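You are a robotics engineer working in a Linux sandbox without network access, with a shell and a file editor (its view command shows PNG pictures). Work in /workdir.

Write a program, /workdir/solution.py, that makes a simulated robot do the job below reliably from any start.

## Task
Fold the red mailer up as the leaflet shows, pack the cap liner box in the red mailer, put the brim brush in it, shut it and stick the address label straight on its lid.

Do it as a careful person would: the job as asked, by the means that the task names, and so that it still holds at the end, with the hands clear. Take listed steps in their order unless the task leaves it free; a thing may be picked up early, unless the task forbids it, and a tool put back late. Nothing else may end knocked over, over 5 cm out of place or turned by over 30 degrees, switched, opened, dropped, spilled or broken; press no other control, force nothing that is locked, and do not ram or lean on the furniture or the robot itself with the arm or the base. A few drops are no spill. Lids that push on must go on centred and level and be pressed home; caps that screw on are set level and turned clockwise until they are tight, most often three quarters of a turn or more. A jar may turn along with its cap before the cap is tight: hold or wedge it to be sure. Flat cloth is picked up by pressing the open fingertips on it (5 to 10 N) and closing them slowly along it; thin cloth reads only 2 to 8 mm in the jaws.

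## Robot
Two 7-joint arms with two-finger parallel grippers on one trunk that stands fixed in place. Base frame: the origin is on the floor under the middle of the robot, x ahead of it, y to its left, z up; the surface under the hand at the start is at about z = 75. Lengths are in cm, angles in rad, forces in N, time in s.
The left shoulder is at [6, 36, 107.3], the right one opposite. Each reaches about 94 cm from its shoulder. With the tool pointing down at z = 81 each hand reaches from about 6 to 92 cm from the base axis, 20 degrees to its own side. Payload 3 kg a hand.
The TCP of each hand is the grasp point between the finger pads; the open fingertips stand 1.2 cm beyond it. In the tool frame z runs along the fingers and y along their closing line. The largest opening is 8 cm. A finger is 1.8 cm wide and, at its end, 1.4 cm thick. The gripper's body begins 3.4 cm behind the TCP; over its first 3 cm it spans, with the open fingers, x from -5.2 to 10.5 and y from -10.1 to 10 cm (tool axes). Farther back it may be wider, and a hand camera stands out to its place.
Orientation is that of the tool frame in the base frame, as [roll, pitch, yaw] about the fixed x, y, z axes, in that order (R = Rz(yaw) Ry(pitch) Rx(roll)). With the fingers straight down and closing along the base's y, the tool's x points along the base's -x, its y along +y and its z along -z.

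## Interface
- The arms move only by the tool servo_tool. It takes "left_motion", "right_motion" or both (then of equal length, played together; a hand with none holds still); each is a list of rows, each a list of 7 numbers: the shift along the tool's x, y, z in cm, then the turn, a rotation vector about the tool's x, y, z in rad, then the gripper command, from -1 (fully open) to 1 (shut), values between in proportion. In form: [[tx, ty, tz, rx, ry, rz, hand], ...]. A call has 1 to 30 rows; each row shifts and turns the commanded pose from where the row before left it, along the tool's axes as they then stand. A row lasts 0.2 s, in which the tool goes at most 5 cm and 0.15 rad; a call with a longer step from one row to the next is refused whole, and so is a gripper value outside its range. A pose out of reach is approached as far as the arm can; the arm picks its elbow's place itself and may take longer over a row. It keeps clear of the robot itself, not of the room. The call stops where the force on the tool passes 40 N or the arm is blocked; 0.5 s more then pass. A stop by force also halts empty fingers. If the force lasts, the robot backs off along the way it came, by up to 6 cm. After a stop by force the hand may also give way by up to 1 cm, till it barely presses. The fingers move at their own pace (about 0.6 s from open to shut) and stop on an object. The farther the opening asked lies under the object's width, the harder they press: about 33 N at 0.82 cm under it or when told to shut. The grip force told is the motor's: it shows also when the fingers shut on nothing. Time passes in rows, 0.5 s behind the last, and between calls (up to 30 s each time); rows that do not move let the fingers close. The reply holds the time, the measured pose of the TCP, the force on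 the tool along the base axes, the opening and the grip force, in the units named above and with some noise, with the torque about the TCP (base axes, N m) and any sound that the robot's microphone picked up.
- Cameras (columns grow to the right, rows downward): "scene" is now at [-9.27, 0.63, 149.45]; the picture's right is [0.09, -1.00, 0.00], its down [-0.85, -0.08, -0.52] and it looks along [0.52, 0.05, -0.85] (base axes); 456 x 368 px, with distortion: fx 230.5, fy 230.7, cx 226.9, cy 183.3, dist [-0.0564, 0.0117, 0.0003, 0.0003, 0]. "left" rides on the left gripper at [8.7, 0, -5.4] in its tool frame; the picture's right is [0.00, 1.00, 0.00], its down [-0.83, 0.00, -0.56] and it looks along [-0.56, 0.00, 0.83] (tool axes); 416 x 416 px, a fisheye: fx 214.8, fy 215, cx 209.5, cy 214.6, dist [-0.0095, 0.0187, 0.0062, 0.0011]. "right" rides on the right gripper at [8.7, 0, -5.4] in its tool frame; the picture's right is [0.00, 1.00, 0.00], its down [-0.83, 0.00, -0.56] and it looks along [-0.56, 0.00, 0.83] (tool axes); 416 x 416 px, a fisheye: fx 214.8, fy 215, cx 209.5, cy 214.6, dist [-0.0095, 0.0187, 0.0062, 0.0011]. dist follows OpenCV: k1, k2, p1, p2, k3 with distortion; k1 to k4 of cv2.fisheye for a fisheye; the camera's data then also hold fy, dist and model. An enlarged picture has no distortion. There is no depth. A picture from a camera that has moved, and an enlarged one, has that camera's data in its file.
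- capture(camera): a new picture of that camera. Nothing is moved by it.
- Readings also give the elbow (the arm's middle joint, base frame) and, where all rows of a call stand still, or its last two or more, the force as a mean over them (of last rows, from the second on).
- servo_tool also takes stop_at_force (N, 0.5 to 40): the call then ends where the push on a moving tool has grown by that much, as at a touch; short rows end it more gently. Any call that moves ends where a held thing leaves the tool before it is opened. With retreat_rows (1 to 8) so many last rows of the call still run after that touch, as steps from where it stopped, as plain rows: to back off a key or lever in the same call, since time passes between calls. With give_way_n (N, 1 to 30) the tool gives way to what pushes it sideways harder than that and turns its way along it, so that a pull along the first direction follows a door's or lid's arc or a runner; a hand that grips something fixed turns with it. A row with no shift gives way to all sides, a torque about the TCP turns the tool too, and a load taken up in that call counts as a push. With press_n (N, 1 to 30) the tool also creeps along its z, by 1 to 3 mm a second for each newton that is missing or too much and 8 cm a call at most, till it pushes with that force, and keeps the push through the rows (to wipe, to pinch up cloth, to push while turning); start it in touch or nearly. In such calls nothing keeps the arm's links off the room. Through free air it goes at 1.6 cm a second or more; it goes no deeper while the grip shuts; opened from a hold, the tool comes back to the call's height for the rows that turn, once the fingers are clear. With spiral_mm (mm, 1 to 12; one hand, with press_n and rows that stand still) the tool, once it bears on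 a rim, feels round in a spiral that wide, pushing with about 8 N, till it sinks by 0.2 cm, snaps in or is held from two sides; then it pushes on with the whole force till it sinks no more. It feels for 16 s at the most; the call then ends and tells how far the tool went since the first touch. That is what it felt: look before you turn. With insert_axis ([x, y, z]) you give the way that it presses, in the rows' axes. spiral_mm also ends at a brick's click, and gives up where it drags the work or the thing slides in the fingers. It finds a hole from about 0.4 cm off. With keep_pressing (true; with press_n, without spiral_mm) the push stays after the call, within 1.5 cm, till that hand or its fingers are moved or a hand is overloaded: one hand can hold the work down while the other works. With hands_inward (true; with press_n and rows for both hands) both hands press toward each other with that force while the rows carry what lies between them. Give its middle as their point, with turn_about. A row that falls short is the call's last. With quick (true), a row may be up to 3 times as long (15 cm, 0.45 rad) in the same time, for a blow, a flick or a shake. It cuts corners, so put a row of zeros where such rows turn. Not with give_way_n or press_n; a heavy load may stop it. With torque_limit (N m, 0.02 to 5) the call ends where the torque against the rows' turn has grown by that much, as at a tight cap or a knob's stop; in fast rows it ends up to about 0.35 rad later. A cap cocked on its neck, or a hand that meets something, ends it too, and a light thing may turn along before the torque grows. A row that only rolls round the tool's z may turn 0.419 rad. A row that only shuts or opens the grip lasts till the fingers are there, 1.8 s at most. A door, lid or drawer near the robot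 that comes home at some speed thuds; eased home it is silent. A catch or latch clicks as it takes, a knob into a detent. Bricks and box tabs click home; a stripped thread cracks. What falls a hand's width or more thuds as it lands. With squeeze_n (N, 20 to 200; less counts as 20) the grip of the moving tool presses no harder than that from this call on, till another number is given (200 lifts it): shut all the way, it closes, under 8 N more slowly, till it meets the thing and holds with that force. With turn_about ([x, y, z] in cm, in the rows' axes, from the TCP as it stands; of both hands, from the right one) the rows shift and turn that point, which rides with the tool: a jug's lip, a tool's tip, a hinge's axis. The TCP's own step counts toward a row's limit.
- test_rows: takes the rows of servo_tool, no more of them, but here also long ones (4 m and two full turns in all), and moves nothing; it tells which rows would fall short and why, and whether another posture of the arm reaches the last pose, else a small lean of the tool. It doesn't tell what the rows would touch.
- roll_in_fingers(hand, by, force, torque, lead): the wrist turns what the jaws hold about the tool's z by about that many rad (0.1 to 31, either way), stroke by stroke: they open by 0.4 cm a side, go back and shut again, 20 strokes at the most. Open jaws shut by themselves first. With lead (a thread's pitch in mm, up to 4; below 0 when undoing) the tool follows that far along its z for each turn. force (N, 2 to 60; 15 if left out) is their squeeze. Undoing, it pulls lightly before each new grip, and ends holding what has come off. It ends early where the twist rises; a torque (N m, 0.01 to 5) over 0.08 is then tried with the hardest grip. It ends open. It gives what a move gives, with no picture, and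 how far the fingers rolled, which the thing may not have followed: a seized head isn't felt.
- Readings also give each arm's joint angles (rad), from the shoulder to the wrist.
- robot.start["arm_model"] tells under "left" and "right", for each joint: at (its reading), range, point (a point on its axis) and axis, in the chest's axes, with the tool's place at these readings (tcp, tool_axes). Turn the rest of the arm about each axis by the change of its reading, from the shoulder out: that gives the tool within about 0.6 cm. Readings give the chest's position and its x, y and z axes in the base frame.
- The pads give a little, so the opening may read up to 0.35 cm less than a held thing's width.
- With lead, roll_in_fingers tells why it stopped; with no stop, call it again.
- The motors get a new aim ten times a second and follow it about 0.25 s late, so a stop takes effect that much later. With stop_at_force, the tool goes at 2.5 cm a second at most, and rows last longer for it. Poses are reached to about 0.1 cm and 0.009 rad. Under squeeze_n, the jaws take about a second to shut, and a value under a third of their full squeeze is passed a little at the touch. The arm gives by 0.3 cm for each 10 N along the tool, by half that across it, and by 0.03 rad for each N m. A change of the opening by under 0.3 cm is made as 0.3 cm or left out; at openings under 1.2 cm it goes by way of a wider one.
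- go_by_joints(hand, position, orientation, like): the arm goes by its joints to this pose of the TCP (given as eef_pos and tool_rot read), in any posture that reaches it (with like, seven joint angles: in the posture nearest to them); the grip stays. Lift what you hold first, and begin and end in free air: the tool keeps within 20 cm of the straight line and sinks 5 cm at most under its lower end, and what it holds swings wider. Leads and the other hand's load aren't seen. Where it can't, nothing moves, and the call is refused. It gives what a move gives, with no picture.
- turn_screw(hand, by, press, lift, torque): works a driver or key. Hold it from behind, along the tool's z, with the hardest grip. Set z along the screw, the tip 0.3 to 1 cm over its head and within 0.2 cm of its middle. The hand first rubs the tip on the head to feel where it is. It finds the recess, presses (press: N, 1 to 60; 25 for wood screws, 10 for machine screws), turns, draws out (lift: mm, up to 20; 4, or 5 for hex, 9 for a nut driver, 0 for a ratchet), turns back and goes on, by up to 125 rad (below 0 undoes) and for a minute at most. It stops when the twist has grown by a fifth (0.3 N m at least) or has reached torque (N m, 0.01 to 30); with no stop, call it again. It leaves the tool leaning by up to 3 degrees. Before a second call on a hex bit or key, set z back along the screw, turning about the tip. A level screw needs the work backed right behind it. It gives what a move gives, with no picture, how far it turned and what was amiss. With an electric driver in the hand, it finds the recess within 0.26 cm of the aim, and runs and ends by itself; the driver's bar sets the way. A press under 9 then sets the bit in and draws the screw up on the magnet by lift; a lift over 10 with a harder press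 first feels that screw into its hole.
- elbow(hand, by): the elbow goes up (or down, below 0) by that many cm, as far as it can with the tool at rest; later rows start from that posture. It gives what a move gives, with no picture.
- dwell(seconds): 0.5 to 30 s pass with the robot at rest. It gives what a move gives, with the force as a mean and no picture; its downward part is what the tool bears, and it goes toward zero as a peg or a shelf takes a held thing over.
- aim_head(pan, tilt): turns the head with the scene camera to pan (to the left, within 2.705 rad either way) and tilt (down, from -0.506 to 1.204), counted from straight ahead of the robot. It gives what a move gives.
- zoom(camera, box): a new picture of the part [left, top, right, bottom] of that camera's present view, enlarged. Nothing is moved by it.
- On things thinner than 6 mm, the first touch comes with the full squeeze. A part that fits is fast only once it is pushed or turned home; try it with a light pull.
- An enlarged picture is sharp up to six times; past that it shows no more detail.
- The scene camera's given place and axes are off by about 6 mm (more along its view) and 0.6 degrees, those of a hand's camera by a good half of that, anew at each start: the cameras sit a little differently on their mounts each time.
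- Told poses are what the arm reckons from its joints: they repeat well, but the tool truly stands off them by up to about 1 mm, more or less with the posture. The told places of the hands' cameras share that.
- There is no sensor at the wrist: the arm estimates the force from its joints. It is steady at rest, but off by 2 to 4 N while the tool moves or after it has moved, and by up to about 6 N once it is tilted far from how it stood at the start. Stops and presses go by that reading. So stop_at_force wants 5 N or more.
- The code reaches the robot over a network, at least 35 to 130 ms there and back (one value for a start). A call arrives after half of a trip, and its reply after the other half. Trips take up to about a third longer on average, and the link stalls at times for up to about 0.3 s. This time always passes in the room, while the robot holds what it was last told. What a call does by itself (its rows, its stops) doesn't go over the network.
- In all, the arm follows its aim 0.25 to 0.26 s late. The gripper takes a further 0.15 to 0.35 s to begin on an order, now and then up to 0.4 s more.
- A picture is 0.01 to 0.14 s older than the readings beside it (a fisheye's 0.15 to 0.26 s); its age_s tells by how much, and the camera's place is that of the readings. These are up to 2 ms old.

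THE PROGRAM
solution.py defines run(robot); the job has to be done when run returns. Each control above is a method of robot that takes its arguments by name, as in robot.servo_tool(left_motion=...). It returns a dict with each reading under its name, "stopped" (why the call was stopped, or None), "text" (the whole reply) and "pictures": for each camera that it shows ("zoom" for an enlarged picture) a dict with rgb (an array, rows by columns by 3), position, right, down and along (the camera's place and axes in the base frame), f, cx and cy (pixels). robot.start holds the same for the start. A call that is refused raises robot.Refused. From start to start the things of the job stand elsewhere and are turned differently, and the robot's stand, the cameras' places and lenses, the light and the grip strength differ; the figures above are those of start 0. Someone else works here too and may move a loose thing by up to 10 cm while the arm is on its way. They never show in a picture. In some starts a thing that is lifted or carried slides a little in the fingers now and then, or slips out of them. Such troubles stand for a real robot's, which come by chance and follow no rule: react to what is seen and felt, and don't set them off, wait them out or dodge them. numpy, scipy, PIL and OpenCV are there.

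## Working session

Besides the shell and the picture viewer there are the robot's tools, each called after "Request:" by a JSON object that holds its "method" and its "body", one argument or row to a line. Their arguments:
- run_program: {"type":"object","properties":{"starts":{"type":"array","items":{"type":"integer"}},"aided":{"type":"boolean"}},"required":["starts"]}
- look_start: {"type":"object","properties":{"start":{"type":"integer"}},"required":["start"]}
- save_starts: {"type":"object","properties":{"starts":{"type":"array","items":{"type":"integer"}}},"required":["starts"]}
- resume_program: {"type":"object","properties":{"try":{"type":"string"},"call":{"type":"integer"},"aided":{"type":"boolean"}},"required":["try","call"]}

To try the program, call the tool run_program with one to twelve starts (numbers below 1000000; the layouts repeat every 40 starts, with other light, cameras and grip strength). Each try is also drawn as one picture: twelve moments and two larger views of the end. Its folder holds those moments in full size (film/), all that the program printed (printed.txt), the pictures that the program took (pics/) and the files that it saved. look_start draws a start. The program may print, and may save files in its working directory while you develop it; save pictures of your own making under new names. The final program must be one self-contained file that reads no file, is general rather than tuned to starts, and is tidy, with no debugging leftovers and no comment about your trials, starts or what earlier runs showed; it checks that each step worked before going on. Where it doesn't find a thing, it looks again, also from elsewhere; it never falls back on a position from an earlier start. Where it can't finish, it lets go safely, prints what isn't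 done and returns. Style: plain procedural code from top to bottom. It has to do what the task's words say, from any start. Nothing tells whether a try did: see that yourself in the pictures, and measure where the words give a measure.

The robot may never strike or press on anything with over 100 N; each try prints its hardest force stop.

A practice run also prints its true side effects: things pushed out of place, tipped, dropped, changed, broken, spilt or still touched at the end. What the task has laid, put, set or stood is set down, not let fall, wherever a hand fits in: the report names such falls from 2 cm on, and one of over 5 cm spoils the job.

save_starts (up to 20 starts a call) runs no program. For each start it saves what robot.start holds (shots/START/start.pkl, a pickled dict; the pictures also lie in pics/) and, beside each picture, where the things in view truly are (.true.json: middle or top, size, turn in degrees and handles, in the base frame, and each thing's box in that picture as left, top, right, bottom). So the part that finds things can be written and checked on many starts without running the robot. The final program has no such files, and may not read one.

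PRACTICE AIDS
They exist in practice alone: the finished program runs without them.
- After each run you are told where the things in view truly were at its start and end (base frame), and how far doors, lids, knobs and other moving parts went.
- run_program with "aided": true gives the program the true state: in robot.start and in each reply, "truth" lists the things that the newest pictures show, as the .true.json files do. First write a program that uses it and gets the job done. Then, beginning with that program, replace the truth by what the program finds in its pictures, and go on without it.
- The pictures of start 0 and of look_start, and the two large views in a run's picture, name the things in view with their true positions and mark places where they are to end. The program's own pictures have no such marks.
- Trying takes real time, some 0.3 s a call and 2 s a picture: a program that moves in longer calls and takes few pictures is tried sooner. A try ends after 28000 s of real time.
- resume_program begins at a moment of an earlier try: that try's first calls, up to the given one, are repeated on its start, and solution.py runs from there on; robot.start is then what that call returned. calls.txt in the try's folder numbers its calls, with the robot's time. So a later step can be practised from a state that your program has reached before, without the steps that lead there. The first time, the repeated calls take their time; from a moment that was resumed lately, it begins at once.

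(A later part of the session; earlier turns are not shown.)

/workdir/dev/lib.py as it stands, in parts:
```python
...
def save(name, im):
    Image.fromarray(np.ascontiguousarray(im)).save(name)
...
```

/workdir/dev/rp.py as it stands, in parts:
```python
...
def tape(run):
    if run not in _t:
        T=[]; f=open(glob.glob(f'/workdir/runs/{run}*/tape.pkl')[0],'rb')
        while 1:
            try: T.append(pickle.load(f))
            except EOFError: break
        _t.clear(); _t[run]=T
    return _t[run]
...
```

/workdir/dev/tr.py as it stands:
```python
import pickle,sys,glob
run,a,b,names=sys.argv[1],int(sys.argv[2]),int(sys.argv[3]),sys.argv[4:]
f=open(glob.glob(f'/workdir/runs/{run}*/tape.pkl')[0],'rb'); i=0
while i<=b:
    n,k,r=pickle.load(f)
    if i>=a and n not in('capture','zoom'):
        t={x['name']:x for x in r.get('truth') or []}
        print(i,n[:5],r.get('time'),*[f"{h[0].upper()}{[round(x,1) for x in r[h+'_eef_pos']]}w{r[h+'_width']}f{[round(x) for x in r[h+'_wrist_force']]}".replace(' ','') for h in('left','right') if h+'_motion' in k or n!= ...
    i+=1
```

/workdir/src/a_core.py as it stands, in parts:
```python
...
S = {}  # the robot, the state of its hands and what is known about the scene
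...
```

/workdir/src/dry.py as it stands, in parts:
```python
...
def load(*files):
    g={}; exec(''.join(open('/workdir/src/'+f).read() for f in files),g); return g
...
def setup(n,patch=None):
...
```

```bash
cd /workdir; cat > src/mkfinal <<'E'
#!/bin/bash
cd /workdir/src; cat a_core.py b_see.py b_find.py c_fold.py d_pack.py | grep -v '#dev$' > ../solution.py; python -m py_compile ../solution.py; python ../dev/names.py ../solution.py; wc ../solution.py
E
chmod +x src/mkfinal; src/mkfinal; grep -n "dev\|say(\|log(" solution.py; cat src/dry.py; cat sm ll
```

```text
undefined set() unused {'run'}
twice set()
 1675  9789 74824 ../solution.py
"""kinematic dry run over layouts: reach, arm-arm distance, clearance from the things"""
import sys; sys.path.insert(0,'/workdir/dev')
import geo, pickle, numpy as np
from survey import things
from laytab import LAY
def load(*files):
    g={}; exec(''.join(open('/workdir/src/'+f).read() for f in files),g); return g
class Dry:
    def __init__(s,n,g):
        s.g=g; s.start=pickle.load(open(f'/workdir/shots/{n}/start.pkl','rb')); s.H=g['HANDS']
        s.q={h:np.array(s.start[h+'_joint angles']) for h in s.H}; s.T={h:geo.fk(h,s.q[h])[0] for h in s.H}; s.w={h:8 for h in s.H}; s.t=0; s.rep={}; s.start=s.reply(); s.skip=False
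    def reply(s):
        r={'stopped':None,'time':round(s.t,1),'text':'click'}
        for h in s.H:
            r[h+'_eef_pos']=s.T[h][:3,3].tolist(); r[h+'_tool_rot']=geo.Rot.from_matrix(s.T[h][:3,:3]).as_euler('xyz').tolist(); r[h+'_width']=max(s.w[h],0.3); r[h+'_elbow']=[0,0,0]
            r[h+'_wrist_force']=[0,0,20 if s.T[h][2,3]<82.4 and abs(s.T[h][2,2])<0.3 else 0]
        return r
    def put(s,kind,val,what):
        f=sys._getframe(); 
        while f.f_code.co_name in ('put','servo_tool','move','go','jaws','travel','park','lift_off','let_go','carry','hold_down','<lambda>'): 
            last=f; f=f.f_back
        k=(f.f_code.co_name+'.'+last.f_code.co_name,kind)
        if k not in s.rep or val<s.rep[k][0]: s.rep[k]=(round(val,1),what,f.f_lineno)
    def servo_tool(s,left_motion=None,right_motion=None,**kw):
        M={'left':left_motion,'right':right_motion}; n=len(left_motion or right_motion); S=s.g['S']
        for i in range(n):
            for h,m in M.items():
                if m:
                    r=m[i]; assert np.linalg.norm(r[:3])<=5 and np.linalg.norm(r[3:6])<=0.15
                    s.T[h]=s.T[h]@geo.pose(r[:3],geo.Rot.from_rotvec(r[3:6]).as_matrix()); s.w[h]=(1-r[6])*4
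                    q0=s.q[h]; s.q[h],e=geo.ik_up(h,s.T[h],s.q[h],25); e=e[0]+20*e[1]
                    if e>0.15: s.put('MISS'+h[0].upper(),-e,'q'+''.join(str(j+1) for j,(q,(a,b)) in enumerate(zip(s.q[h],geo.AM[h]['range'])) if min(q-a,b-q)<0.02))
                    if e>0.15:
                        q,e2=geo.ik(h,s.T[h],None); s.q[h]=q if e2[0]<0.1 else q0
                    elif s.q[h][3]>2.95: s.put('tight'+h[0].upper(),-s.q[h][3]*10,'')
                    elif s.q[h][3]<0.75: s.put('far'+h[0].upper(),s.q[h][3],'')
            s.t+=0.2
            if i%2 and i<n-1: continue
            sp={h:geo.spheres(h,s.q[h],s.w[h]) for h in s.H}
            d=geo.apart(sp['left'],sp['right'])
            if d[0]<(2.5 if d[1]>3 else 0.5): s.put('near',d[0],d[1:])
            for h in s.H:
                if not M[h]: continue
                for name,(F,size) in s.obs.items():
                    if name in ('liner','brush') and (s.g['gap'](S[name],F)[0]>3 or S['load'] or sys._getframe(3).f_code.co_name=='pick'): continue
                    b=sp[h] if name not in ('table','label','board') else sp[h][sp[h][:,4]>0]
                    o=np.abs((b[:,:3]-F[:3,3])@F[:3,:3])-np.array(size)/2; dd=np.linalg.norm(o.clip(0),axis=1)-b[:,3]; k=dd.argmin()
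                    if dd[k]<0.6 and not(name in('liner','brush') and dd[k]>-0.8 and s.w[h]<4.6): s.put(h[0].upper()+':'+name,dd[k],int(b[k,4]))
        s.t+=0.6
        return s.reply()
    def dwell(s,seconds): s.t+=seconds; return s.reply()
def setup(n,patch=None):
    g=load('a_core.py','b_see.py','b_find.py','c_fold.py','d_pack.py'); S=g['S']; D=Dry(n,g); T=things(n); level=g['level']; pose=g['pose']
    for k in ('fmt','log','say','heard','look','hand_view','scene_view','setback','mailer_views'): g[k]=lambda *a,**k:[None]
    g['find']=g['still_there']=lambda *a:True; g['packed']=lambda name,hand: bool(g['overlook'](hand,S['mailer'][:3,3],24))
    lab=[True,True,False]; g['find_label']=lambda *a:lab.pop(0)
    g['bear_down']=lambda h,T,f: g['go'](h,T)
    ck=g['check']; g['check']=lambda c,t: ck(c or 'fingers' in t or 'slipped' in t,t)
    def survey():
        m=T['red mailer']; S['mailer']=level(*m['centre'][:2],m['yaw']); r=LAY[n]; S['edge']=E=55 if n==21 else r[2]; B=level(r[3],r[4],r[5])
        c=g['apply'](B,[[i*7.5,j*16.5,0] for i in (-1,1) for j in (-1,1)])[:,:2]; c=c[np.argsort(-c[:,1])[:2]]; c=c[np.argsort(c[:,0])]
        S['board']=bl=float(max(np.interp([E+1,E+19],c[:,0],c[:,1])))
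        for k,name in (('liner','cap liner box'),('brush','brim brush'),('feeder','address label')): t=T[name]; S[k]=level(*t['centre'][:2],t['yaw'],np.mean(t['foot_top_z']) if k=='feeder' else t['foot_top_z'][1])
        S['fold']=dict.fromkeys(g['HINGES'],0); S['size']={k:g['LIES'][k][0][0] for k in ('liner','brush')}
        D.obs={'table':(pose([E+50,0,74]),(100,300,2)),'board':(B@pose([0,0,.4]),(15,33,.8)),'feeder':(S['feeder']@pose([0,4,-3.75]),(12,11.8,7.5)),'label':(S['feeder'],(6,8.5,.1)),
          'liner':(S['liner']@pose([0,0,-.85]),(10.5,4.5,1.7)),'brush':(S['brush']@pose([0,0,-.9]),(9,3.2,1.8)),'cap':(pose([E+39,bl+63,80.4]),(40,24,10.8)),'leaflet':(pose([E+44,bl+15,75],g['spin']([0,1,0],30))@pose([5,0,15]),(10,44,34))}
    g['survey']=survey
    if patch: patch(g)
    return g,D
def one(n,patch=None):
    g,D=setup(n,patch)
    import os
    st=os.environ.get('ONLY','f,e,w,p,s,l').split(',')
    S=g['S']; S.update(robot=D,at={},force={},width={},elbow={},clicks=0,load=None,tipped=False); g['read'](D.start); S.update(aim=dict(S['at']),opening=dict(S['width'])); g['survey']()
    if st[0]!='f':
        S['mailer']=g['spot']('crease' if st[0]=='e' else 'erect'); S['fold'].update(front=85,back=85)
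        g['move']({h:[g['parked'](h)] for h in g['HANDS']}); D.rep={}
    if st[0] in 'psl' : S['fold'].update(lid=-55,tuck=52,back=90)
    try:
        for x in st:
            if x=='f':
                for k in range(3): g['view_from_around'](k)
                g['seek']=(lambda f:f)(g['seek']); g['overlook']('right',S['feeder'][:3,3],24)
                g['crease_walls']()
            if x=='e': g['prepare_right'](); g['erect_left'](); g['erect_right']()
            if x=='w': g['fold_left_wing'](); g['bend_lid_back']()
            if x=='p':
                D.obs['lid']=(S['mailer']@g['pose']([0,10.5,11.5]),(14.7,5.2,11.6)); D.obs['box']=(S['mailer']@g['pose']([0,0,2.2]),(16.6,9.8,.1))
                g['pack']('liner'); g['pack']('brush'); del D.obs['lid'],D.obs['box']
            if x=='s': g['shut_lid']()
            if x=='l': g['take_label'](); g['stick_label']()
    except g['Setback'] as e: D.rep['end','setback']=(0,str(e),0)
    return f"{n} E{g['S']['edge']:.0f} bl{g['S']['board']:.0f} t{D.t:.0f}: "+' | '.join(f"{k[0]} {k[1]} {v[0]} {v[1]}" for k,v in D.rep.items())
if __name__=='__main__':
    from multiprocessing import Pool
    import collections
    d=collections.defaultdict(list)
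    for l in Pool(2).imap(one,[int(a) for a in sys.argv[1:]] or range(40)):
        n=l.split()[0]
        for it in l.split(': ',1)[1].strip().split(' | '):
            p=it.split(' ',3)
            if len(p)>=3: d[p[0].split('.')[0],p[1]].append((float(p[2]),n,p[3] if len(p)>3 else ''))
    for k,v in d.items():
        v.sort(); seen=[]; v=[x for x in v if x[1] not in seen and not seen.append(x[1])]
        print(*k,len(v),' '.join(f"{n}:{x}{w if i==0 else ''}" for i,(x,n,w) in enumerate(v[:7])))
#!/bin/bash
# sm RUN : short summary of a batch
for d in /workdir/runs/$1*; do echo "== $(basename $d) $(tail -1 $d/calls.txt | cut -c1-12) looks<.8: $(grep -oE 'look #[0-9]+ q0\.[0-7][0-9]' $d/log.txt | cut -c6- | head -6| tr '\n' ' ')"
grep -E "SETBACK|thud|crack|!!|STOP" $d/log.txt | grep -v "left the tool" | cut -c1-150 | head -${2:-6}
echo "  $(grep -E 'found|packed' $d/log.txt | sed -E 's/ *found #[0-9]+ (..)[a-z]* q0/\1/; s/ \[.*//; s/ *packed\? (..)[a-z]* /P\1/' | head -24| tr '\n' ' ') press:$(grep -c '^\[press' $d/log.txt)"; grep END $d/log.txt | cut -c5-46 | tr '\n' ' '; echo; done; date +%T
#!/bin/bash
# ll N [pattern] : logs of the last N runs without the plain look lines
for d in $(ls -d /workdir/runs/* | tail -$1); do echo "== $(basename $d) $(tail -1 $d/calls.txt | cut -c1-14)"; grep -E "${2:-.}" $d/log.txt | grep -vE '^\[(look|at|surveyed)\] #[0-9]+ d\[-?0\.[01][0-9],-?0\.[01][0-9]\]-?[01]\.0 $'| cut -c1-200; done; date +%T
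```

```bash
cd /workdir; cat runs/085_start51/log.txt | cut -c1-220 | head -60; echo; head -40 runs/085_start42/log.txt | cut -c1-200
```

```text
  look #15 q0.97 e[0.1,-0.1]0 
  found #20 label q0.84 [0.06,0.32,0.18]-0.5
edge 50.0 board 3.5
== stand the front and back walls upright 0 14.9
[at -0.7 1.9 -119] #20 d[-0.03,-0.07]-0.4 
  look #25 q0.98 e[0.1,-0.1]0 
  look #32 q0.98 e[0.2,0.0]-0 
[at 3.2 -0.3 -91] #32 d[0.05,-0.15]0.3 
[hold] #35 L[-6.0,4.3,0.6] f[2,-8,21] w7.99 d[0.05,-0.05]0.3 
  look #40 q0.95 e[0.0,0.0]-0 
[lifted] #42 L[-6.1,4.7,0.6] f[1,2,16] w7.99 R[5.4,-5.9,4.0] f[1,-5,1] w2.07 d[0.01,0.48]1.3 F=55 
[astride] #43 L[-6.1,4.7,0.6] f[1,1,17] w7.96 R[5.5,-6.6,3.3] f[1,-3,-0] w1.22 d[0.01,0.48]1.3 F=52 
[pinch] #44 L[-6.1,4.6,0.6] f[1,1,17] w7.96 R[5.4,-6.4,3.5] f[-2,3,3] w0.3 d[0.01,0.38]1.3 F=60 
[carried] #46 R[5.5,-6.6,3.4] f[1,0,5] w0.3 d[0.08,0.29]0.0 F=62 
[hold] #49 L[-10.1,16.2,0.6] f[5,-6,18] w1.48 d[0.08,0.29]0.0 
  !! 50 right hand out of reach, approached as far as the arm can row 11 (row 11: the arm would meet the other arm; short by 1.1 cm and 0.07 rad)
SETBACK #50 a hand could not go its way move:196 < go:203 < swing_base:999 < crease_walls:1093
[state] #50 L[-10.2,16.4,0.6] f[2,1,13] w1.44 R[5.6,-1.9,11.9] f[4,-5,4] w0.3 d[0.17,2.23]1.0 tilt46 F=32 B=38 lid=8 
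  !! 54 right hand out of reach, approached as far as the arm can row 4 (row 4: the arm would meet the other arm; short by 1.1 cm and 0.0 rad)
  !! 56 right hand out of reach, approached as far as the arm can row 4 (row 4: the arm would meet the other arm; short by 1.6 cm and 0.0 rad)
  look #63 q0.78 e[-0.1,0.1]0 F=33(+23) B=12(-12) lid=1 Lf=1(+9) Rf=-0(+8) 
  look #68 q0.74 e[0.0,-0.0]0 F=33(+22) B=12(-14) Lf=1(+12) Rf=-0(+11) 
== stand the front and back walls upright 1 84.3
  look #75 q0.94 e[-0.0,0.0]0 
[grab] #78 R[5.5,-6.7,3.3] f[-1,-0,3] w0.3 d[0.02,0.02]-0.3 F=61 
  look #82 q0.95 e[0.0,0.0]0 
[carried] #84 R[5.5,-6.8,3.2] f[0,-1,2] w0.3 d[0.07,-0.07]0.0 
[hold] #87 L[-10.0,16.2,0.6] f[5,-5,18] w1.52 d[0.10,0.06]0.0 B=0 
  !! 88 right hand out of reach, approached as far as the arm can row 10 (row 10: the arm would meet the other arm; short by 1.1 cm and 0.07 rad)
SETBACK #88 a hand could not go its way move:196 < go:203 < swing_base:999 < crease_walls:1093
[state] #88 L[-10.1,16.4,0.6] f[2,1,15] w1.48 R[5.6,-2.7,11.5] f[4,-6,4] w0.3 d[0.16,1.87]1.0 tilt46 F=28 B=37 lid=9 
  !! 92 right hand out of reach, approached as far as the arm can row 3 (row 3: the arm would meet the other arm; short by 1.0 cm and 0.0 rad)
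  !! 94 right hand out of reach, approached as far as the arm can row 4 (row 4: the arm would meet the other arm; short by 3.3 cm and 0.0 rad)
  look #101 q0.80 e[-0.0,0.2]-0 F=33(+20) B=10(-11) lid=1 Lf=1(+9) Rf=-0(+8) 
  look #106 q0.74 e[0.1,0.0]-0 F=33(+17) B=10(-12) Lf=1(+13) Rf=-0(+10) 
== stand the front and back walls upright 2 139.0
  look #113 q0.95 e[0.0,0.1]-0 
[grab] #116 R[5.5,-6.5,3.1] f[2,-1,3] w0.22 d[0.02,0.10]0.3 F=60 
  look #120 q0.98 e[0.1,-0.1]0 
[carried] #122 R[5.4,-6.8,3.1] f[0,-0,3] w0.22 d[-0.10,-0.18]0.0 
[hold] #126 L[-10.0,16.3,0.6] f[5,-7,19] w1.52 d[-0.01,-0.13]0.0 B=0 
  !! 127 right hand out of reach, approached as far as the arm can row 10 (row 10: the arm would meet the other arm; short by 1.0 cm and 0.07 rad)
SETBACK #127 a hand could not go its way move:196 < go:203 < swing_base:999 < crease_walls:1093
[state] #127 L[-10.1,16.4,0.6] f[2,1,16] w1.48 R[5.6,-2.5,11.4] f[4,-6,3] w0.22 d[0.07,1.81]1.0 tilt46 F=27 B=38 lid=9 
  !! 131 right hand out of reach, approached as far as the arm can row 3 (row 3: the arm would meet the other arm; short by 1.0 cm and 0.0 rad)
  !! 133 right hand out of reach, approached as far as the arm can row 4 (row 4: the arm would meet the other arm; short by 3.5 cm and 0.0 rad)
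  look #140 q0.78 e[-0.0,0.1]0 F=33(+21) B=11(-12) lid=1 Lf=1(+8) Rf=-0(+9) 
  look #145 q0.72 e[0.1,0.0]0 F=33(+20) B=11(-13) Lf=1(+11) Rf=-0(+10) 
== stand the front and back walls upright 3 191.5
  look #152 q0.94 e[0.0,0.1]1 
[grab] #155 R[5.5,-6.6,3.2] f[1,1,4] w0.22 d[0.08,0.01]-0.6 F=60 
  look #159 q0.95 e[0.1,0.0]1 
[carried] #161 R[5.4,-6.7,3.2] f[0,0,3] w0.22 d[-0.07,-0.04]0.0 
[hold] #164 L[-10.1,16.2,0.6] f[3,-6,17] w1.52 d[-0.07,-0.04]0.0 B=1 
  !! 165 right hand out of reach, approached as far as the arm can row 10 (row 10: the arm would meet the other arm; short by 0.9 cm and 0.07 rad)
SETBACK #165 a hand could not go its way move:196 < go:203 < swing_base:999 < crease_walls:1093
[state] #165 L[-10.2,16.4,0.6] f[2,-1,15] w1.52 R[5.5,-2.4,11.6] f[3,-4,2] w0.26 d[0.07,1.81]1.0 tilt46 F=28 B=37 lid=9 
  !! 169 right hand out of reach, approached as far as the arm can row 3 (row 3: the arm would meet the other arm; short by 1.2 cm and 0.0 rad)
  !! 171 right hand out of reach, approached as far as the arm can row 4 (row 4: the arm would meet the other arm; short by 3.5 cm and 0.0 rad)
  look #178 q0.79 e[-0.1,0.2]0 F=33(+20) B=11(-11) lid=1 Lf=1(+11) Rf=-0(+9) 

  look #15 q0.98 e[-0.1,0.0]0 
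  found #20 label q0.84 [0.17,-0.03,0.18]0.5
edge 44.9 board 4.4
== stand the front and back walls upright 0 15.9
[at -8.5 2.6 -79] #20 d[0.02,0.09]-0.3 
  look #25 q0.99 e[-0.1,-0.0]0 
  STOP 26 stopped in row 7 (left hand): the force on the tool passed its limit at 44 N (the readings are from after the 
  STOP 27 stopped in row 2 (left hand): the force on the tool passed its limit at 44 N (the readings are from after the 
SETBACK #27 stopped in row 2 (left hand): the force on the tool passed its limit at 44 N (the readings move:196 < slide_to_edge:910 < crease_walls:1086 < carry_out:1692
[state] #27 L[-14.2,7.6,3.7] f[0,-0,2] w0.0 R[13.9,-6.9,1.3] f[-1,1,-1] w0.0 d[-0.01,0.07]-0.3 
  look #40 q0.98 e[-0.1,-0.0]0 
  look #45 q0.98 e[-0.0,0.0]0 
== stand the front and back walls upright 1 49.5
[at -8.6 2.6 -79] #45 d[0.02,0.02]-0.3 
  look #50 q0.98 e[-0.1,-0.0]0 
  STOP 51 stopped in row 7 (left hand): the force on the tool passed its limit at 41 N (the readings are from after the 
  STOP 52 stopped in row 2 (left hand): the force on the tool passed its limit at 49 N (the readings are from after the 
SETBACK #52 stopped in row 2 (left hand): the force on the tool passed its limit at 49 N (the readings move:196 < slide_to_edge:910 < crease_walls:1086 < carry_out:1692
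[state] #52 L[-14.3,7.8,3.6] f[1,0,2] w0.0 R[13.7,-6.7,1.2] f[-1,-1,0] w0.0 d[-0.00,0.08]-0.3 
  look #65 q0.99 e[-0.1,0.0]0 
  look #70 q0.98 e[-0.0,0.0]0 
== stand the front and back walls upright 2 82.9
[at -8.5 2.6 -79] #70 d[0.02,0.04]-0.3 
  look #75 q0.98 e[-0.1,-0.0]0 
  STOP 76 stopped in row 6 (left hand): the force on the tool passed its limit at 40 N (the readings are from after the 
  STOP 77 stopped in row 2 (left hand): the force on the tool passed its limit at 52 N (the readings are from after the 
SETBACK #77 stopped in row 2 (left hand): the force on the tool passed its limit at 52 N (the readings move:196 < slide_to_edge:910 < crease_walls:1086 < carry_out:1692
[state] #77 L[-14.4,7.7,3.5] f[-0,1,4] w0.0 R[13.8,-6.8,1.0] f[-0,1,-0] w0.0 d[-0.00,0.06]-0.3 
  look #90 q0.98 e[-0.1,0.0]0 
  look #95 q0.98 e[-0.0,0.0]0 
== stand the front and back walls upright 3 117.5
[at -8.6 2.6 -79] #95 d[0.02,0.03]-0.2 
  look #100 q0.97 e[-0.1,-0.0]0 
  look #107 q0.98 e[-0.1,0.0]0 
[at 3.0 -0.1 -89] #107 d[0.01,0.07]-0.1 
[hold] #110 L[-6.1,4.3,0.5] f[2,-7,22] w8.0 d[0.01,0.07]-0.1 
  look #115 q0.95 e[-0.1,0.0]-0 
[lifted] #117 L[-6.1,4.6,0.5] f[2,3,19] w8.0 R[5.4,-6.0,4.0] f[0,-4,-0] w2.0 d[0.05,0.56]1.2 F=54 
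[astride] #118 L[-6.1,4.6,0.5] f[2,3,19] w8.0 R[5.5,-6.6,3.3] f[0,-0,-2] w1.25 d[0.05,0.56]1.2 F=52 
[pinch] #119 L[-6.1,4.6,0.5] f[2,1,20] w8.0 R[5.3,-6.4,3.5] f[-5,4,1] w0.29 d[-0.05,0.36]1.2 F=60 
```

```bash
cd /workdir; ls runs/085_start42 runs/085_start42/film; ls runs/085_start42/pics | head -30; sed -n 24,30p runs/085_start42/calls.txt | cut -c1-200; cat dev/rp.py; cat dev/geo.py
```

```text
runs/085_start42:
calls.txt
film
film.png
log.txt
pics
printed.txt
solution.py
tape.pkl
track.txt

runs/085_start42/film:
00_0s.png
01_36s.png
02_61s.png
03_99s.png
04_148s.png
05_185s.png
06_263s.png
07_328s.png
08_454s.png
09_636s.png
10_706s.png
11_800s.png
000_left.json
000_left.png
000_right.json
000_right.png
000_scene.json
000_scene.png
003_left.json
003_left.png
005_right.json
005_right.png
006_zoom.json
006_zoom.png
009_left.json
009_left.png
010_right.json
010_right.png
011_zoom.json
011_zoom.png
015_left.json
015_left.png
016_right.json
016_right.png
017_zoom.json
017_zoom.png
022_right.json
022_right.png
023_zoom.json
023_zoom.png
026_left.json
026_left.png
24 20.7 s capture
25 20.8 s zoom
26 22.9 s servo_tool
27 23.9 s servo_tool
28 25.4 s servo_tool
29 27.2 s servo_tool
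30 28.8 s servo_tool
"""views from a tape, with the calibration of that run"""
from vt import *
import time
g=load(('a_core.py','b_see.py','b_find.py','c_fold.py','d_pack.py','z_dev.py')); S=g['S']
_t={}
def tape(run):
    if run not in _t:
        T=[]; f=open(glob.glob(f'/workdir/runs/{run}*/tape.pkl')[0],'rb')
        while 1:
            try: T.append(pickle.load(f))
            except EOFError: break
        _t.clear(); _t[run]=T
    return _t[run]
def upto(run,i):
    g['TRUTH'].clear()
    for n,k,r in tape(run)[:i+1]:
        g['take_truth'](r)
        if 'left_eef_pos' in r: last=r
    S.update(at={},force={},width={},elbow={},clicks=0); g['read'](last)
def view(run,i):
    upto(run,i); n,k,r=tape(run)[i]; p=dict(list(r['pictures'].values())[0]); p['rgb']=cv2.imdecode(p['rgb'],1)
    return g['prepare'](k['camera'],p)
def calibrate(run):
    S['correction']={c:np.eye(4) for c in('left','right','scene')}
    idx=[i for i,(n,k,r) in enumerate(tape(run)[:16]) if n=='capture' or n=='zoom' and i<7]
    V=[view(run,i) for i in idx]; T=g['true_state'](); g['fit_edges'](V,T,T,True)
def ortho(v,F,half,cell):
    a=np.arange(-half,half,cell); Y,X=np.meshgrid(-a,a,indexing='ij')
    px=g['project'](v,g['apply'](F,np.stack([X,Y,0*X],-1))); im=g['sample'](v['rgb'],px); b=g['sample'](v['blind'],px,1)
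    im=(255*(im/255.)**.55).astype(np.uint8); im[b>.5]//=3
    return im
from lib import *
import pickle
AM=pickle.load(open('/workdir/shots/0/start.pkl','rb'))['arm_model']
CH=np.array([0,0,107.3])
def rodr(a,t):
    K=np.array([[0,-a[2],a[1]],[a[2],0,-a[0]],[-a[1],a[0],0]]); return np.eye(3)+np.sin(t)*K+(1-np.cos(t))*K@K
def fk(h,q):
    m=AM[h]; R=np.eye(3); t=np.zeros(3); P=[];A=[]
    for i in range(7):
        a=unit(m['axis'][i]); p=np.array(m['point'][i])+CH
        P.append(R@p+t); A.append(R@a)
        Q=rodr(a,q[i]-m['at'][i]); t=t+R@(p-Q@p); R=R@Q
    Ra=np.array(m['tool_axes']).T
    return pose(R@(np.array(m['tcp'])+CH)+t,R@Ra),np.array(P),np.array(A)
def ik(h,T,q0=None,it=120):
    m=AM[h]; lim=np.array(m['range']); q=np.array(m['at'] if q0 is None else q0,float)
    for k in range(it):
        X,P,A=fk(h,q)
        e=np.r_[(T[:3,3]-X[:3,3])/50,Rot.from_matrix(T[:3,:3]@X[:3,:3].T).as_rotvec()]
        if np.linalg.norm(e)<2e-4: break
        J=np.vstack([np.cross(A,X[:3,3]-P).T/50,A.T]); n=np.linalg.norm(e)
        if n>0.15: e*=0.15/n
        free=np.ones(7)
        for _ in range(2):
            Jf=J*free; dq=Jf.T@np.linalg.solve(Jf@Jf.T+1e-4*np.eye(6),e)
            bad=((q+dq<lim[:,0])|(q+dq>lim[:,1]))
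            if not bad.any(): break
            free[bad]=0
        q=np.clip(q+dq,lim[:,0],lim[:,1])
    X=fk(h,q)[0]
    return q,gap(X,T)
def ik_up(h,T,q0,it=25):
    q,e=ik(h,T,q0,it)
    X,P,A=fk(h,q); J=np.vstack([np.cross(A,X[:3,3]-P).T/50,A.T]); n=np.linalg.svd(J)[2][-1]
    g=np.r_[np.cross(A[:3],P[3]-P[:3])[:,2],np.zeros(4)]; lim=np.array(AM[h]['range'])
    g=g/30+1.5*(np.clip(lim[:,0]+0.25-q,0,9)-np.clip(q-lim[:,1]+0.25,0,9))*4
    d=np.clip(0.5*(g@n),-0.08,0.08)
    if abs(d)>0.01: q,e=ik(h,T,np.clip(q+d*n,lim[:,0],lim[:,1]),it)
    return q,e
def spheres(h,q,w):
    """hand, wrist and forearm as spheres: (centre, radius, part)"""
    T,P,A=fk(h,q); out=[]
    def tl(p,r,n): out.append((*(T@[*p,1])[:3],r,n))
    for s in (-1,1):
        for x in (-0.3,0.3):
            for z,y in ((0.55,0.7),(-0.2,0.7),(-1.2,1.3),(-2.2,1.9),(-3,1.9)): tl((x,s*(w/2+y),z),0.68,0)
    for y in np.linspace(-8.6,8.6,9):
        for x in (-0.5,0.5): tl((x,y,-5.0),1.6,1)
        for x in (-1,1): tl((x,y*0.95,-7.2),2.1,1); tl((x,y*0.9,-9.0),2.1,1)
    tl((9.4,0,-6.4),2.1,2)
    for s in np.linspace(0,1,4): tl((3+5*s,0,-10+2.5*s),0.8,2)
    for z in (-12.5,-14.5): tl((0,0,z),4.5,3)
    sg=1
    tl((0,6.3,-12.5),2.2,3); tl((-3.6,0,-6.8),2.0,2)
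    for z,r in ((-18,4.8),(-21,5),(-25,4.4)): tl((0,0,z),r,4)
    W=P[5]; a6=A[5]*(1 if h=='right' else -1); a5=unit(P[3]-W)
    mid=(T@[0,0,-20.7,1])[:3]
    out.append((*((W+mid)/2),5.2,4))
    for s,r in ((0,5.2),(4,5),(9,4.8)): out.append((*(W+a6*s),r,5))
    for s in (6,12,18): out.append((*(W+a5*s+a6*8),4.2,5))
    for s in (22,28,34): out.append((*(W+a5*s+a6*1),6,5))
    return np.array(out)
def apart(a,b):
    d=np.linalg.norm(a[:,None,:3]-b[None,:,:3],axis=2)-a[:,None,3]-b[None,:,3]
    i,j=np.unravel_index(d.argmin(),d.shape); return d[i,j],int(a[i,4]),int(b[j,4])
```

```bash
cd /workdir; python -c "
from PIL import Image
import numpy as np
a=[Image.open('runs/085_start42/'+p).convert('RGB') for p in ('pics/000_scene.png','pics/026_left.png','film/01_36s.png')]
print([x.size for x in a])
a[0]=a[0].resize((912,736)); a[2]=a[2].resize((int(a[2].width*736/a[2].height),736))
W=Image.new('RGB',(sum(x.width for x in a),736)); x=0
for i in a: W.paste(i,(x,0)); x+=i.width
W.resize((W.width*3//4,W.height*3//4)).save('m.png')"; python - <<'E'
import pickle
f=open('/workdir/runs/085_start42/tape.pkl','rb')
for i in range(28):
    n,k,r=pickle.load(f)
    if i in(25,26,27): print(i,n,r.get('left_eef_pos'),r.get('left_tool_rot'),r.get('left_wrist_force'),r.get('left_ft_torque'),r.get('stopped'))
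    if i==0:
        for t in r['truth']:
            if 'red mailer ' not in t['name']: print({k:v for k,v in t.items() if k in('name','centre','size','yaw','foot_top_z')})
E
```

```text
[(456, 368), (416, 416), (640, 400)]
{'name': 'red mailer', 'centre': [63.2, 31.0, 75.1], 'size': [16.6, 9.8, 0.3], 'yaw': -79.0, 'foot_top_z': [75.0, 75.3]}
{'name': 'cap liner box', 'centre': [62.2, -3.2, 76.6], 'size': [10.5, 4.5, 1.7], 'yaw': -84.0, 'foot_top_z': [75.8, 77.5]}
{'name': 'brim brush', 'centre': [54.8, -4.0, 76.7], 'size': [9.0, 3.2, 1.8], 'yaw': -84.0, 'foot_top_z': [75.8, 77.6]}
{'name': 'address label', 'centre': [73.2, -1.9, 83.3], 'size': [6.0, 8.5, 0.0], 'yaw': -84.0, 'foot_top_z': [83.2, 83.4]}
25 zoom None None None None None
26 servo_tool [67.56, 46.39, 79.73] [3.098, -0.079, 1.791] [0.0, -3.1, 4.5] [0.82, 0.05, 0.23] stopped in row 7 (left hand): the force on the tool passed its limit at 44 N (the readings are from after the stop); the commanded pose is now the measured one
27 servo_tool [67.76, 46.3, 79.87] [3.095, -0.065, 1.792] [-0.4, -0.2, 1.8] [0.48, -0.03, 0.09] stopped in row 2 (left hand): the force on the tool passed its limit at 44 N (the readings are from after the stop); the commanded pose is now the measured one
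```

View /workdir/m.png

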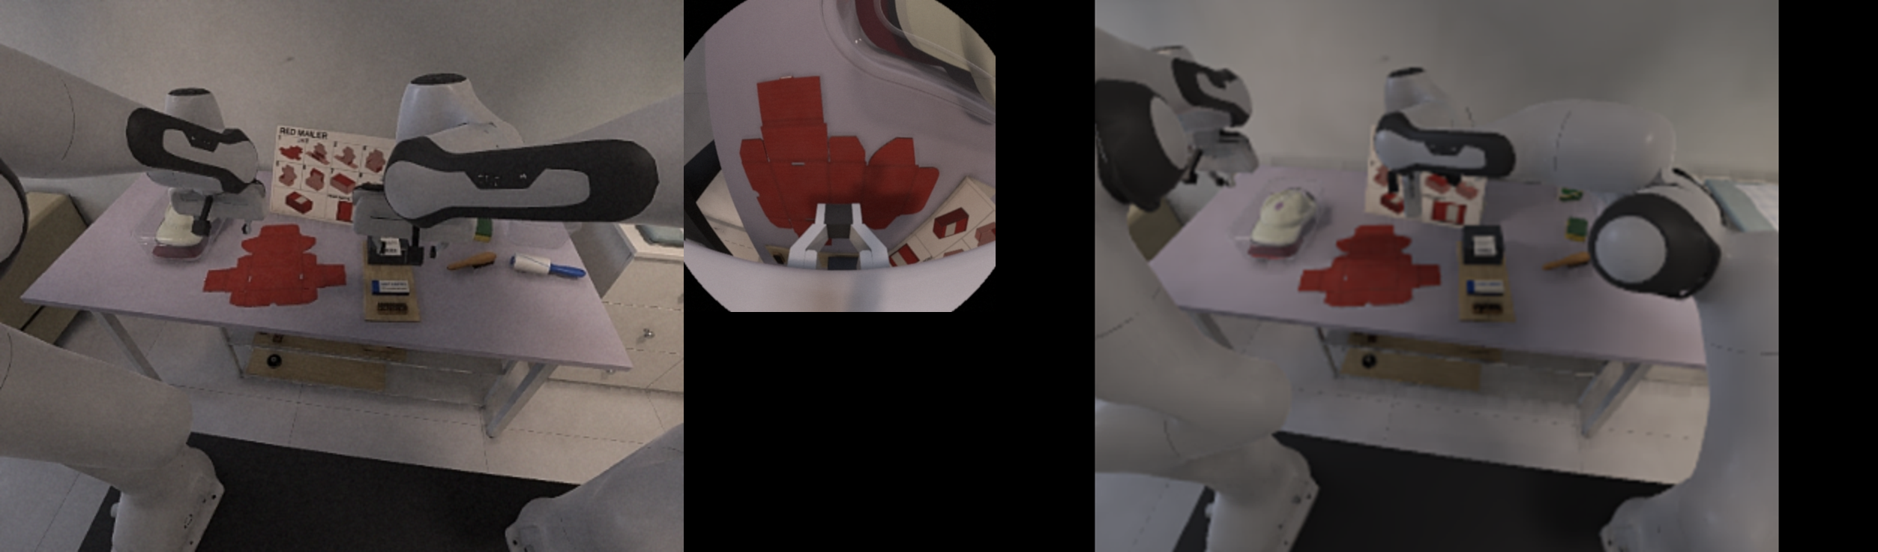

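```bash
cd /workdir; grep -nE "SETBACK|STOP|!!|found|plan|==" runs/085_start76/log.txt | grep -v "left the tool" | cut -c1-190 | head -50; sed -n '/#5[3-8] /p' runs/085_start76/log.txt | cut -c1-200; echo; grep -E -B2 "SETBACK|!!" runs/085_start68/log.txt | cut -c1-200 | head -30
```

```text
2:  found #20 label q0.78 [-0.15,-0.10,0.18]0.0
4:== stand the front and back walls upright 0 15.9
17:  STOP 56 stopped in row 8 (right hand): the force on the tool passed its limit at 40 N (the readings are from after the
26:== fold the right ears in 0 149.5
36:== roll the left wall over its ears 0 220.4
51:== roll the right wall over its ears 0 332.0
62:== fold the lid's wings in 0 399.5
68:== crease the tuck flap 0 432.8
74:== pack the cap liner box 0 474.3
76:  found #291 liner q0.88 [-0.13,-0.08,0.00]1.0
78:  found #291 brush q0.89 [-0.13,-0.18,0.00]0.5
79:plan liner [(-1.07, 'right'), (-1.72, 'right')]
80:  found #296 liner q0.61 [-0.01,-0.11,0.00]1.0
81:  found #299 liner q0.59 [-0.21,0.04,0.00]3.5
87:== put the brim brush in 0 518.5
89:  found #325 brush q0.87 [-0.25,-0.22,0.00]1.0
90:plan brush [(-0.27, 'right'), (-0.35, 'right')]
91:  found #330 brush q0.84 [-0.29,-0.14,0.00]1.0
92:  found #333 brush q0.41 [0.32,-10.62,0.00]2.0
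94:SETBACK #335 the brush is not in the fingers pick:1478 < pack:1525 < <lambda>:1675 < carry_out:1692
98:== put the brim brush in 1 565.9
100:  found #357 brush q0.84 [-0.21,-0.16,0.00]3.0
101:plan brush [(-1.81, 'right'), (-2.88, 'right')]
102:  found #362 brush q0.82 [-0.29,-0.20,0.00]0.5
103:  found #365 brush q0.76 [-0.45,-0.09,0.00]0.5
105:SETBACK #367 the brush is not in the fingers pick:1478 < pack:1525 < <lambda>:1675 < carry_out:1692
109:== put the brim brush in 2 615.0
111:  found #389 brush q0.88 [-0.06,-0.17,0.00]1.0
112:plan brush [(-1.76, 'right'), (-2.38, 'right')]
113:  found #394 brush q0.83 [-0.22,-0.17,0.00]-1.0
114:  found #397 brush q0.78 [-0.42,-0.09,0.00]1.0
117:  STOP 408 stopped in row 3 (right hand): the force on the tool changed by as much as was asked; the commanded pose now l
121:== shut the mailer 0 658.4
127:== stick the label on 0 698.7
129:  found #445 label q0.09 [35.94,2.59,-1.65]146.4
130:  found #450 label q0.86 [-0.09,-0.05,0.23]-0.5
131:  found #454 label q0.77 [0.06,-0.09,0.23]-1.0
134:  found #462 label q0.39 [-0.21,-0.49,-11.67]-1.5
138:  found #488 label q0.54 [0.02,0.06,0.40]-0.1
[carried] #57 R[5.5,-6.6,3.5] f[-1,1,4] w0.26 d[0.21,0.14]0.0 F=62 B=38 

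[carried] #123 L[-5.6,-5.0,4.2] f[-1,2,6] w0.28 d[0.04,-0.01]-0.1 
  look #128 q0.92 e[-0.0,0.1]0 Lb=-22(-10) 
  !! 134 right hand out of reach, approached as far as the arm can row 20 (row 20: the arm would meet the other arm; short by 0.5 cm and 0.0 rad)
--
  look #186 q0.93 e[0.0,-0.0]-0 
[raised] #191 L[-9.2,-1.2,11.1] f[-0,1,0] w5.66 d[-0.10,-0.01]0.2 B=76 Lo=67 Lt=7 Li=6 
  !! 194 left hand out of reach, approached as far as the arm can row 4 (row 4: the arm would meet the other arm; short by 1.0 cm and 0.0 rad)
SETBACK #194 a hand could not go its way move:196 < go:203 < nudge_back:1190 < erect_left:1286
--
  look #395 q0.92 e[-0.0,-0.1]-0 Lf=89(-13) 
[down] #397 R[0.1,0.4,2.6] f[1,1,0] w3.14 d[-0.06,0.03]0.3 
  !! 401 right hand out of reach, approached as far as the arm can row 5 (row 5: joint 1 at its end (1 is at the shoulder); short by 2.4 cm and 0.052 rad)
SETBACK #401 a hand could not go its way move:196 < go:203 < travel:217 < overlook:767
```

```bash
cd /workdir; cat dev/laytab.py | head -8; python - <<'E'
import sys; sys.path.insert(0,'dev'); sys.path.insert(0,'src')
import dry, numpy as np
for n in range(40):
    g,D=dry.setup(n); g['S'].update(at={},force={},width={},elbow={},clicks=0); g['survey'](); S=g['S']
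    print(n,f"E{S['edge']:.0f} b{S['board']:.0f} m{S['mailer'][0,3]-S['edge']:.0f},{S['mailer'][1,3]-S['board']:.0f},{g['yaw_of'](S['mailer']):.0f} f{S['feeder'][0,3]-S['edge']:.0f},{S['feeder'][1,3]-S['board']:.0f},{g['yaw_of'](S['feeder']):.0f}",end=' | ' if n%3<2 else '\n')
E
```

```text
LAY = [(61.0, 16.4, 40.0, 60.8, -14.9, -86.0), (60.9, 20.9, 45.0, 68.1, -10.3, -74.0), (63.2, 31.0, 45.0, 67.7, -2.6, -84.0), (49.7, 20.3, 35.0, 57.8, -9.0, -84.0), (54.1, 22.5, 40.0, 58.1, -12.3, -90.0), (55.2, 20.4, 40.0, 63.2, -14.5, -77.0), (59.9, 22.1, 40.0, 64.2, -11.0, 85.0), (67.1, 25.5, 50.0, 72.8, -7.9, -82.0), (59.4, 11.0, 45.0, 64.5, -27.9, -84.0), (62.3, 19.3, 45.0, 69.6, -9.2, -91.0), (56.0, 16.2, 45.0, 68.9, -18.3, -85.0), (62.9, 29.5, 50.0, 74.2, -3.5, -85.0), (54.5, 14.4, 40.0, 61.0, -18.8, -74.0), (55.5, 21.4, 45.0, 57.2, -20.3, 179.0), (56.4, 24.1, 45.0, 67.1, -5.1, -91.0), (62.4, 25.9, 50.0, 72.0, -6.6, -80.0), (61.6, 15.0, 45.0, 64.9, -19.2, -93.0), (58.3, 14.5, 40.0, 62.0, -19.9, -91.0), (52.1, 23.6, 35.0, 54.1, -9.9, -87.0), (65.5, 15.6, 50.0, 73.8, -16.5, -92.0), (56.0, 14.3, 45.0, 67.6, -17.7, -91.0), (66.3, 10.9, 50.0, 75.3, -21.3, -101.0), (48.9, 15.1, 35.0, 57.3, -16.5, -82.0), (53.1, 20.2, 40.0, 59.1, -15.0, -93.0), (51.2, 18.6, 35.0, 56.3, -17.0, -90.0), (54.7, 5.4, 40.0, 64.4, -23.1, -93.0), (59.1, 19.3, 45.0, 69.3, -12.7, -84.0), (57.8, 26.4, 40.0, 61.7, -4.0, -83.0), (44.8, 5.6, 35.0, 56.0, -28.4, -94.0), (56.1, 30.8, 40.0, 60.8, -4.1, -79.0), (56.1, 10.9, 35.0, 58.6, -21.1, -80.0), (47.6, 28.2, 35.0, 55.0, -8.8, -88.0), (57.0, 14.2, 40.0, 62.1, -20.3, -72.0), (63.9, 7.2, 50.0, 74.1, -25.1, -94.0), (62.5, 24.2, 50.0, 71.0, -11.2, -85.0), (62.6, 17.8, 45.0, 63.2, -15.8, -89.0), (56.3, 17.3, 45.0, 63.9, -17.5, 90.0), (56.9, 17.1, 40.0, 62.9, -16.7, -101.0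), (59.4, 13.7, 40.0, 61.4, -19.3, -92.0), (53.1, 14.1, 35.0, 44.7, -27.8, 178.0)]
def layout():
    m = S['truth']['red mailer']['centre']; r = min(LAY, key=lambda r: np.hypot(r[0]-m[0], r[1]-m[1]))
    S['edge'] = r[2]; S['board'] = pose([r[3], r[4], 75], rot([0, 0, 1], r[5]))
    c = np.array([(S['board'] @ [i*7.5, j*16.5, 0, 1])[:2] for i in (-1, 1) for j in (-1, 1)]); c = c[np.argsort(-c[:, 1])[:2]]; c = c[np.argsort(c[:, 0])]
    S['bl'] = float(max(np.interp([r[2] + 1, r[2] + 19], c[:, 0], c[:, 1])))
    say('layout', LAY.index(r), 'edge', r[2], 'bl', round(S['bl'], 1))
0 E40 b-8 m21,24,-125 f26,-7,-86 | 1 E45 b-4 m16,25,-103 f28,-5,-74 | 2 E45 b5 m18,26,-79 f28,-6,-84
3 E35 b-2 m15,22,-111 f28,-7,-84 | 4 E40 b-5 m14,27,-65 f24,-7,-90 | 5 E40 b-8 m15,28,-86 f29,-5,-77
6 E40 b-2 m20,24,-124 f19,-9,85 | 7 E50 b-1 m17,26,54 f28,-6,-82 | 8 E45 b-20 m14,31,-77 f25,-7,-84
9 E45 b-1 m17,21,-52 f30,-8,-91 | 10 E45 b-11 m11,27,-65 f29,-7,-85 | 11 E50 b4 m13,26,-119 f30,-7,-85
12 E40 b-12 m14,26,-91 f26,-6,-74 | 13 E45 b-4 m10,25,-93 f12,-22,179 | 14 E45 b3 m11,21,-64 f28,-8,-91
15 E50 b0 m12,25,-73 f27,-6,-80 | 16 E45 b-11 m17,26,-87 f26,-9,-93 | 17 E40 b-12 m18,27,-62 f28,-8,-91
18 E35 b-2 m17,26,-127 f25,-7,-87 | 19 E50 b-8 m16,24,-86 f29,-8,-92 | 20 E45 b-10 m11,24,-59 f28,-8,-91
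21 E55 b-11 m11,22,-62 f26,-12,-101 | 22 E35 b-9 m14,24,-78 f28,-6,-82 | 23 E40 b-7 m13,27,-91 f25,-9,-93
24 E35 b-10 m16,28,-74 f27,-8,-90 | 25 E40 b-15 m15,20,-60 f30,-9,-93 | 26 E45 b-6 m14,25,-73 f30,-6,-84
27 E40 b3 m18,23,-100 f27,-7,-83 | 28 E35 b-20 m10,25,-79 f26,-9,-94 | 29 E40 b3 m16,28,-79 f26,-6,-79
30 E35 b-14 m21,25,-75 f29,-6,-80 | 31 E35 b-1 m13,30,-74 f26,-7,-88 | 32 E40 b-13 m17,28,-156 f27,-5,-72
33 E50 b-16 m14,24,-70 f30,-9,-94 | 34 E50 b-4 m12,28,-105 f26,-7,-85 | 35 E45 b-8 m18,26,-126 f24,-8,-89
36 E45 b-10 m11,27,-58 f13,-8,90 | 37 E40 b-6 m17,23,-136 f28,-12,-101 | 38 E40 b-11 m19,25,-111 f27,-8,-92
39 E35 b-11 m18,25,-105 f10,-22,178 | 
```

```bash
cd /workdir; sed -n 87,120p runs/085_start76/log.txt | cut -c1-190; python dev/tr.py 085_start76 326 400 "brim brush" | cut -c1-170 | awk 'NR%2' | head -40
```

```text
== put the brim brush in 0 518.5
   match brush True (9, 3.2, 1.8) 0.87 True
  found #325 brush q0.87 [-0.25,-0.22,0.00]1.0
plan brush [(-0.27, 'right'), (-0.35, 'right')]
  found #330 brush q0.84 [-0.29,-0.14,0.00]1.0
  found #333 brush q0.41 [0.32,-10.62,0.00]2.0
[gripped] #335 R[29.2,36.4,1.2] f[-0,2,-1] w0.0 d[0.08,-0.14]0.0 
SETBACK #335 the brush is not in the fingers pick:1478 < pack:1525 < <lambda>:1675 < carry_out:1692
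[state] #335 L[-28.2,-13.4,26.0] f[-0,-2,-0] w8.0 R[29.2,36.4,1.2] f[-0,2,-1] w0.0 d[0.08,-0.14]0.0 
  look #348 q0.95 e[0.1,0.0]0 
  look #353 q0.97 e[0.2,0.1]-0 Lf=89(-9) Rf=89(-9) 
== put the brim brush in 1 565.9
   match brush True (9, 3.2, 1.8) 0.84 True
  found #357 brush q0.84 [-0.21,-0.16,0.00]3.0
plan brush [(-1.81, 'right'), (-2.88, 'right')]
  found #362 brush q0.82 [-0.29,-0.20,0.00]0.5
  found #365 brush q0.76 [-0.45,-0.09,0.00]0.5
[gripped] #367 R[31.5,28.1,2.1] f[2,0,12] w2.38 d[0.11,-0.16]0.1 
SETBACK #367 the brush is not in the fingers pick:1478 < pack:1525 < <lambda>:1675 < carry_out:1692
[state] #367 L[-28.2,-13.4,26.0] f[1,-0,-0] w8.0 R[31.5,28.1,2.1] f[2,0,12] w2.38 d[0.11,-0.16]0.1 
  look #380 q0.95 e[0.2,0.0]0 
  look #385 q0.94 e[0.2,0.0]0 
== put the brim brush in 2 615.0
   match brush True (9, 3.2, 1.8) 0.88 True
  found #389 brush q0.88 [-0.06,-0.17,0.00]1.0
plan brush [(-1.76, 'right'), (-2.38, 'right')]
  found #394 brush q0.83 [-0.22,-0.17,0.00]-1.0
  found #397 brush q0.78 [-0.42,-0.09,0.00]1.0
[gripped] #399 R[31.2,29.0,1.7] f[1,1,1] w2.86 d[0.08,-0.14]-0.0 
  look #406 q0.94 e[0.1,-0.0]0 Lf=89(-9) Lb=89(-10) 
  STOP 408 stopped in row 3 (right hand): the force on the tool changed by as much as was asked; the commanded pose now l
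[down] #408 R[-0.1,0.3,3.4] f[2,0,2] w2.34 d[0.03,-0.14]-0.1 
  packed? brush 0.67 0.68
  look #419 q0.95 e[0.2,0.0]0 Lf=89(-9) Rf=89(-8) 
326 servo 526.4 L[47.5,52.2,102.2]w8.0f[-1,1,0] [76.9,-17.5,76.7]y90.0t0
328 servo 529.4 R[77.2,-17.7,89.4]w5.16f[2,0,-3] [76.9,-17.5,76.7]y90.0t0
331 servo 532.1 R[77.2,-17.7,81.5]w5.16f[1,-1,0] [72.4,-17.4,76.7]y91.0t0
334 servo 535.7 R[77.2,-17.8,77.4]w5.16f[2,0,-1] [67.8,-17.3,76.7]y89.0t0
336 servo 540.2 L[47.5,52.2,102.2]w8.0f[-2,1,0] [67.8,-17.3,76.7]y89.0t0
338 servo 543.4 R[77.2,-17.8,77.4]w1.5f[1,0,-1] [67.8,-17.3,76.7]y89.0t0
340 servo 545.7 L[47.6,52.2,109.2]w8.0f[0,0,-1] [67.8,-17.3,76.7]y89.0t0
342 go_by 551.8 L[47.6,52.2,108.0]w8.0f[0,-1,1] R[77.2,-17.7,105.0]w1.5f[2,0,-1] [67.8,-17.3,76.7]y89.0t0
344 servo 557.1 L[54.5,42.3,109.2]w8.0f[-1,-1,0] R[54.4,-1.7,109.2]w8.0f[2,-1,-2] [67.8,-17.3,76.7]y89.0t0
349 servo 564.8 L[52.6,40.9,97.2]w8.0f[-1,0,0] R[44.9,4.6,97.2]w8.0f[1,-1,0] [67.8,-17.3,76.7]y89.0t0
354 servo 568.1 L[47.6,52.3,102.2]w8.0f[-1,-1,2] [67.8,-17.3,76.7]y89.0t0
356 dwell 572.1 L[47.6,52.3,102.2]w8.0f[1,0,1] R[77.0,-12.8,100.0]w8.0f[1,-1,0] [67.8,-17.3,76.7]y89.0t0
359 servo 576.1 R[70.7,-17.5,89.7]w5.2f[0,-1,-1] [67.8,-17.3,76.7]y89.0t0
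361 dwell 578.0 L[47.6,52.2,102.2]w8.0f[-1,-1,0] R[70.7,-17.5,89.7]w5.2f[0,-1,-1] [67.8,-17.3,76.7]y89.0t0
364 dwell 580.9 L[47.6,52.2,102.2]w8.0f[-1,-1,0] R[69.3,-17.5,81.8]w5.2f[1,0,-2] [67.8,-17.3,76.7]y89.0t0
367 servo 586.4 R[68.8,-17.4,78.3]w2.38f[0,-2,12] [68.5,-17.3,76.7]y92.0t1
369 servo 589.1 L[47.5,52.3,109.2]w8.0f[-1,-2,-1] [68.5,-17.3,76.7]y92.0t1
371 servo 592.7 R[69.8,-17.5,84.7]w3.88f[-1,-1,-2] [68.9,-17.3,76.7]y92.0t0
373 servo 595.0 R[69.7,-17.5,104.6]w3.88f[0,-2,-3] [68.9,-17.3,76.7]y92.0t0
375 go_by 600.5 L[47.6,52.3,108.0]w8.0f[-1,1,2] R[55.0,-30.0,108.0]w3.88f[2,0,-2] [68.9,-17.3,76.7]y92.0t0
377 dwell 604.4 L[54.4,42.3,109.2]w8.0f[0,0,0] R[54.4,-1.6,109.2]w7.97f[1,0,-2] [68.9,-17.3,76.7]y92.0t0
382 dwell 615.0 L[52.6,40.8,97.2]w8.0f[-1,0,2] R[44.9,4.7,97.3]w7.97f[0,1,-2] [68.9,-17.3,76.7]y92.0t0
387 servo 619.7 R[67.9,-12.6,100.2]w7.97f[0,0,-2] [68.9,-17.3,76.7]y92.0t0
390 servo 622.4 L[47.5,52.2,102.2]w8.0f[-1,0,0] [68.9,-17.3,76.7]y92.0t0
392 servo 625.4 R[71.9,-17.1,89.8]w5.17f[1,-1,-1] [68.9,-17.3,76.7]y92.0t0
395 servo 628.0 R[70.5,-17.2,81.8]w5.17f[2,-1,0] [68.9,-17.3,76.7]y92.0t0
398 servo 631.7 R[69.7,-17.3,77.8]w5.17f[1,-1,1] [68.9,-17.3,76.7]y92.0t0
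400 servo 636.5 R[71.7,-17.2,88.7]w2.86f[2,0,0] [71.3,-17.1,87.5]y93.0t1
```

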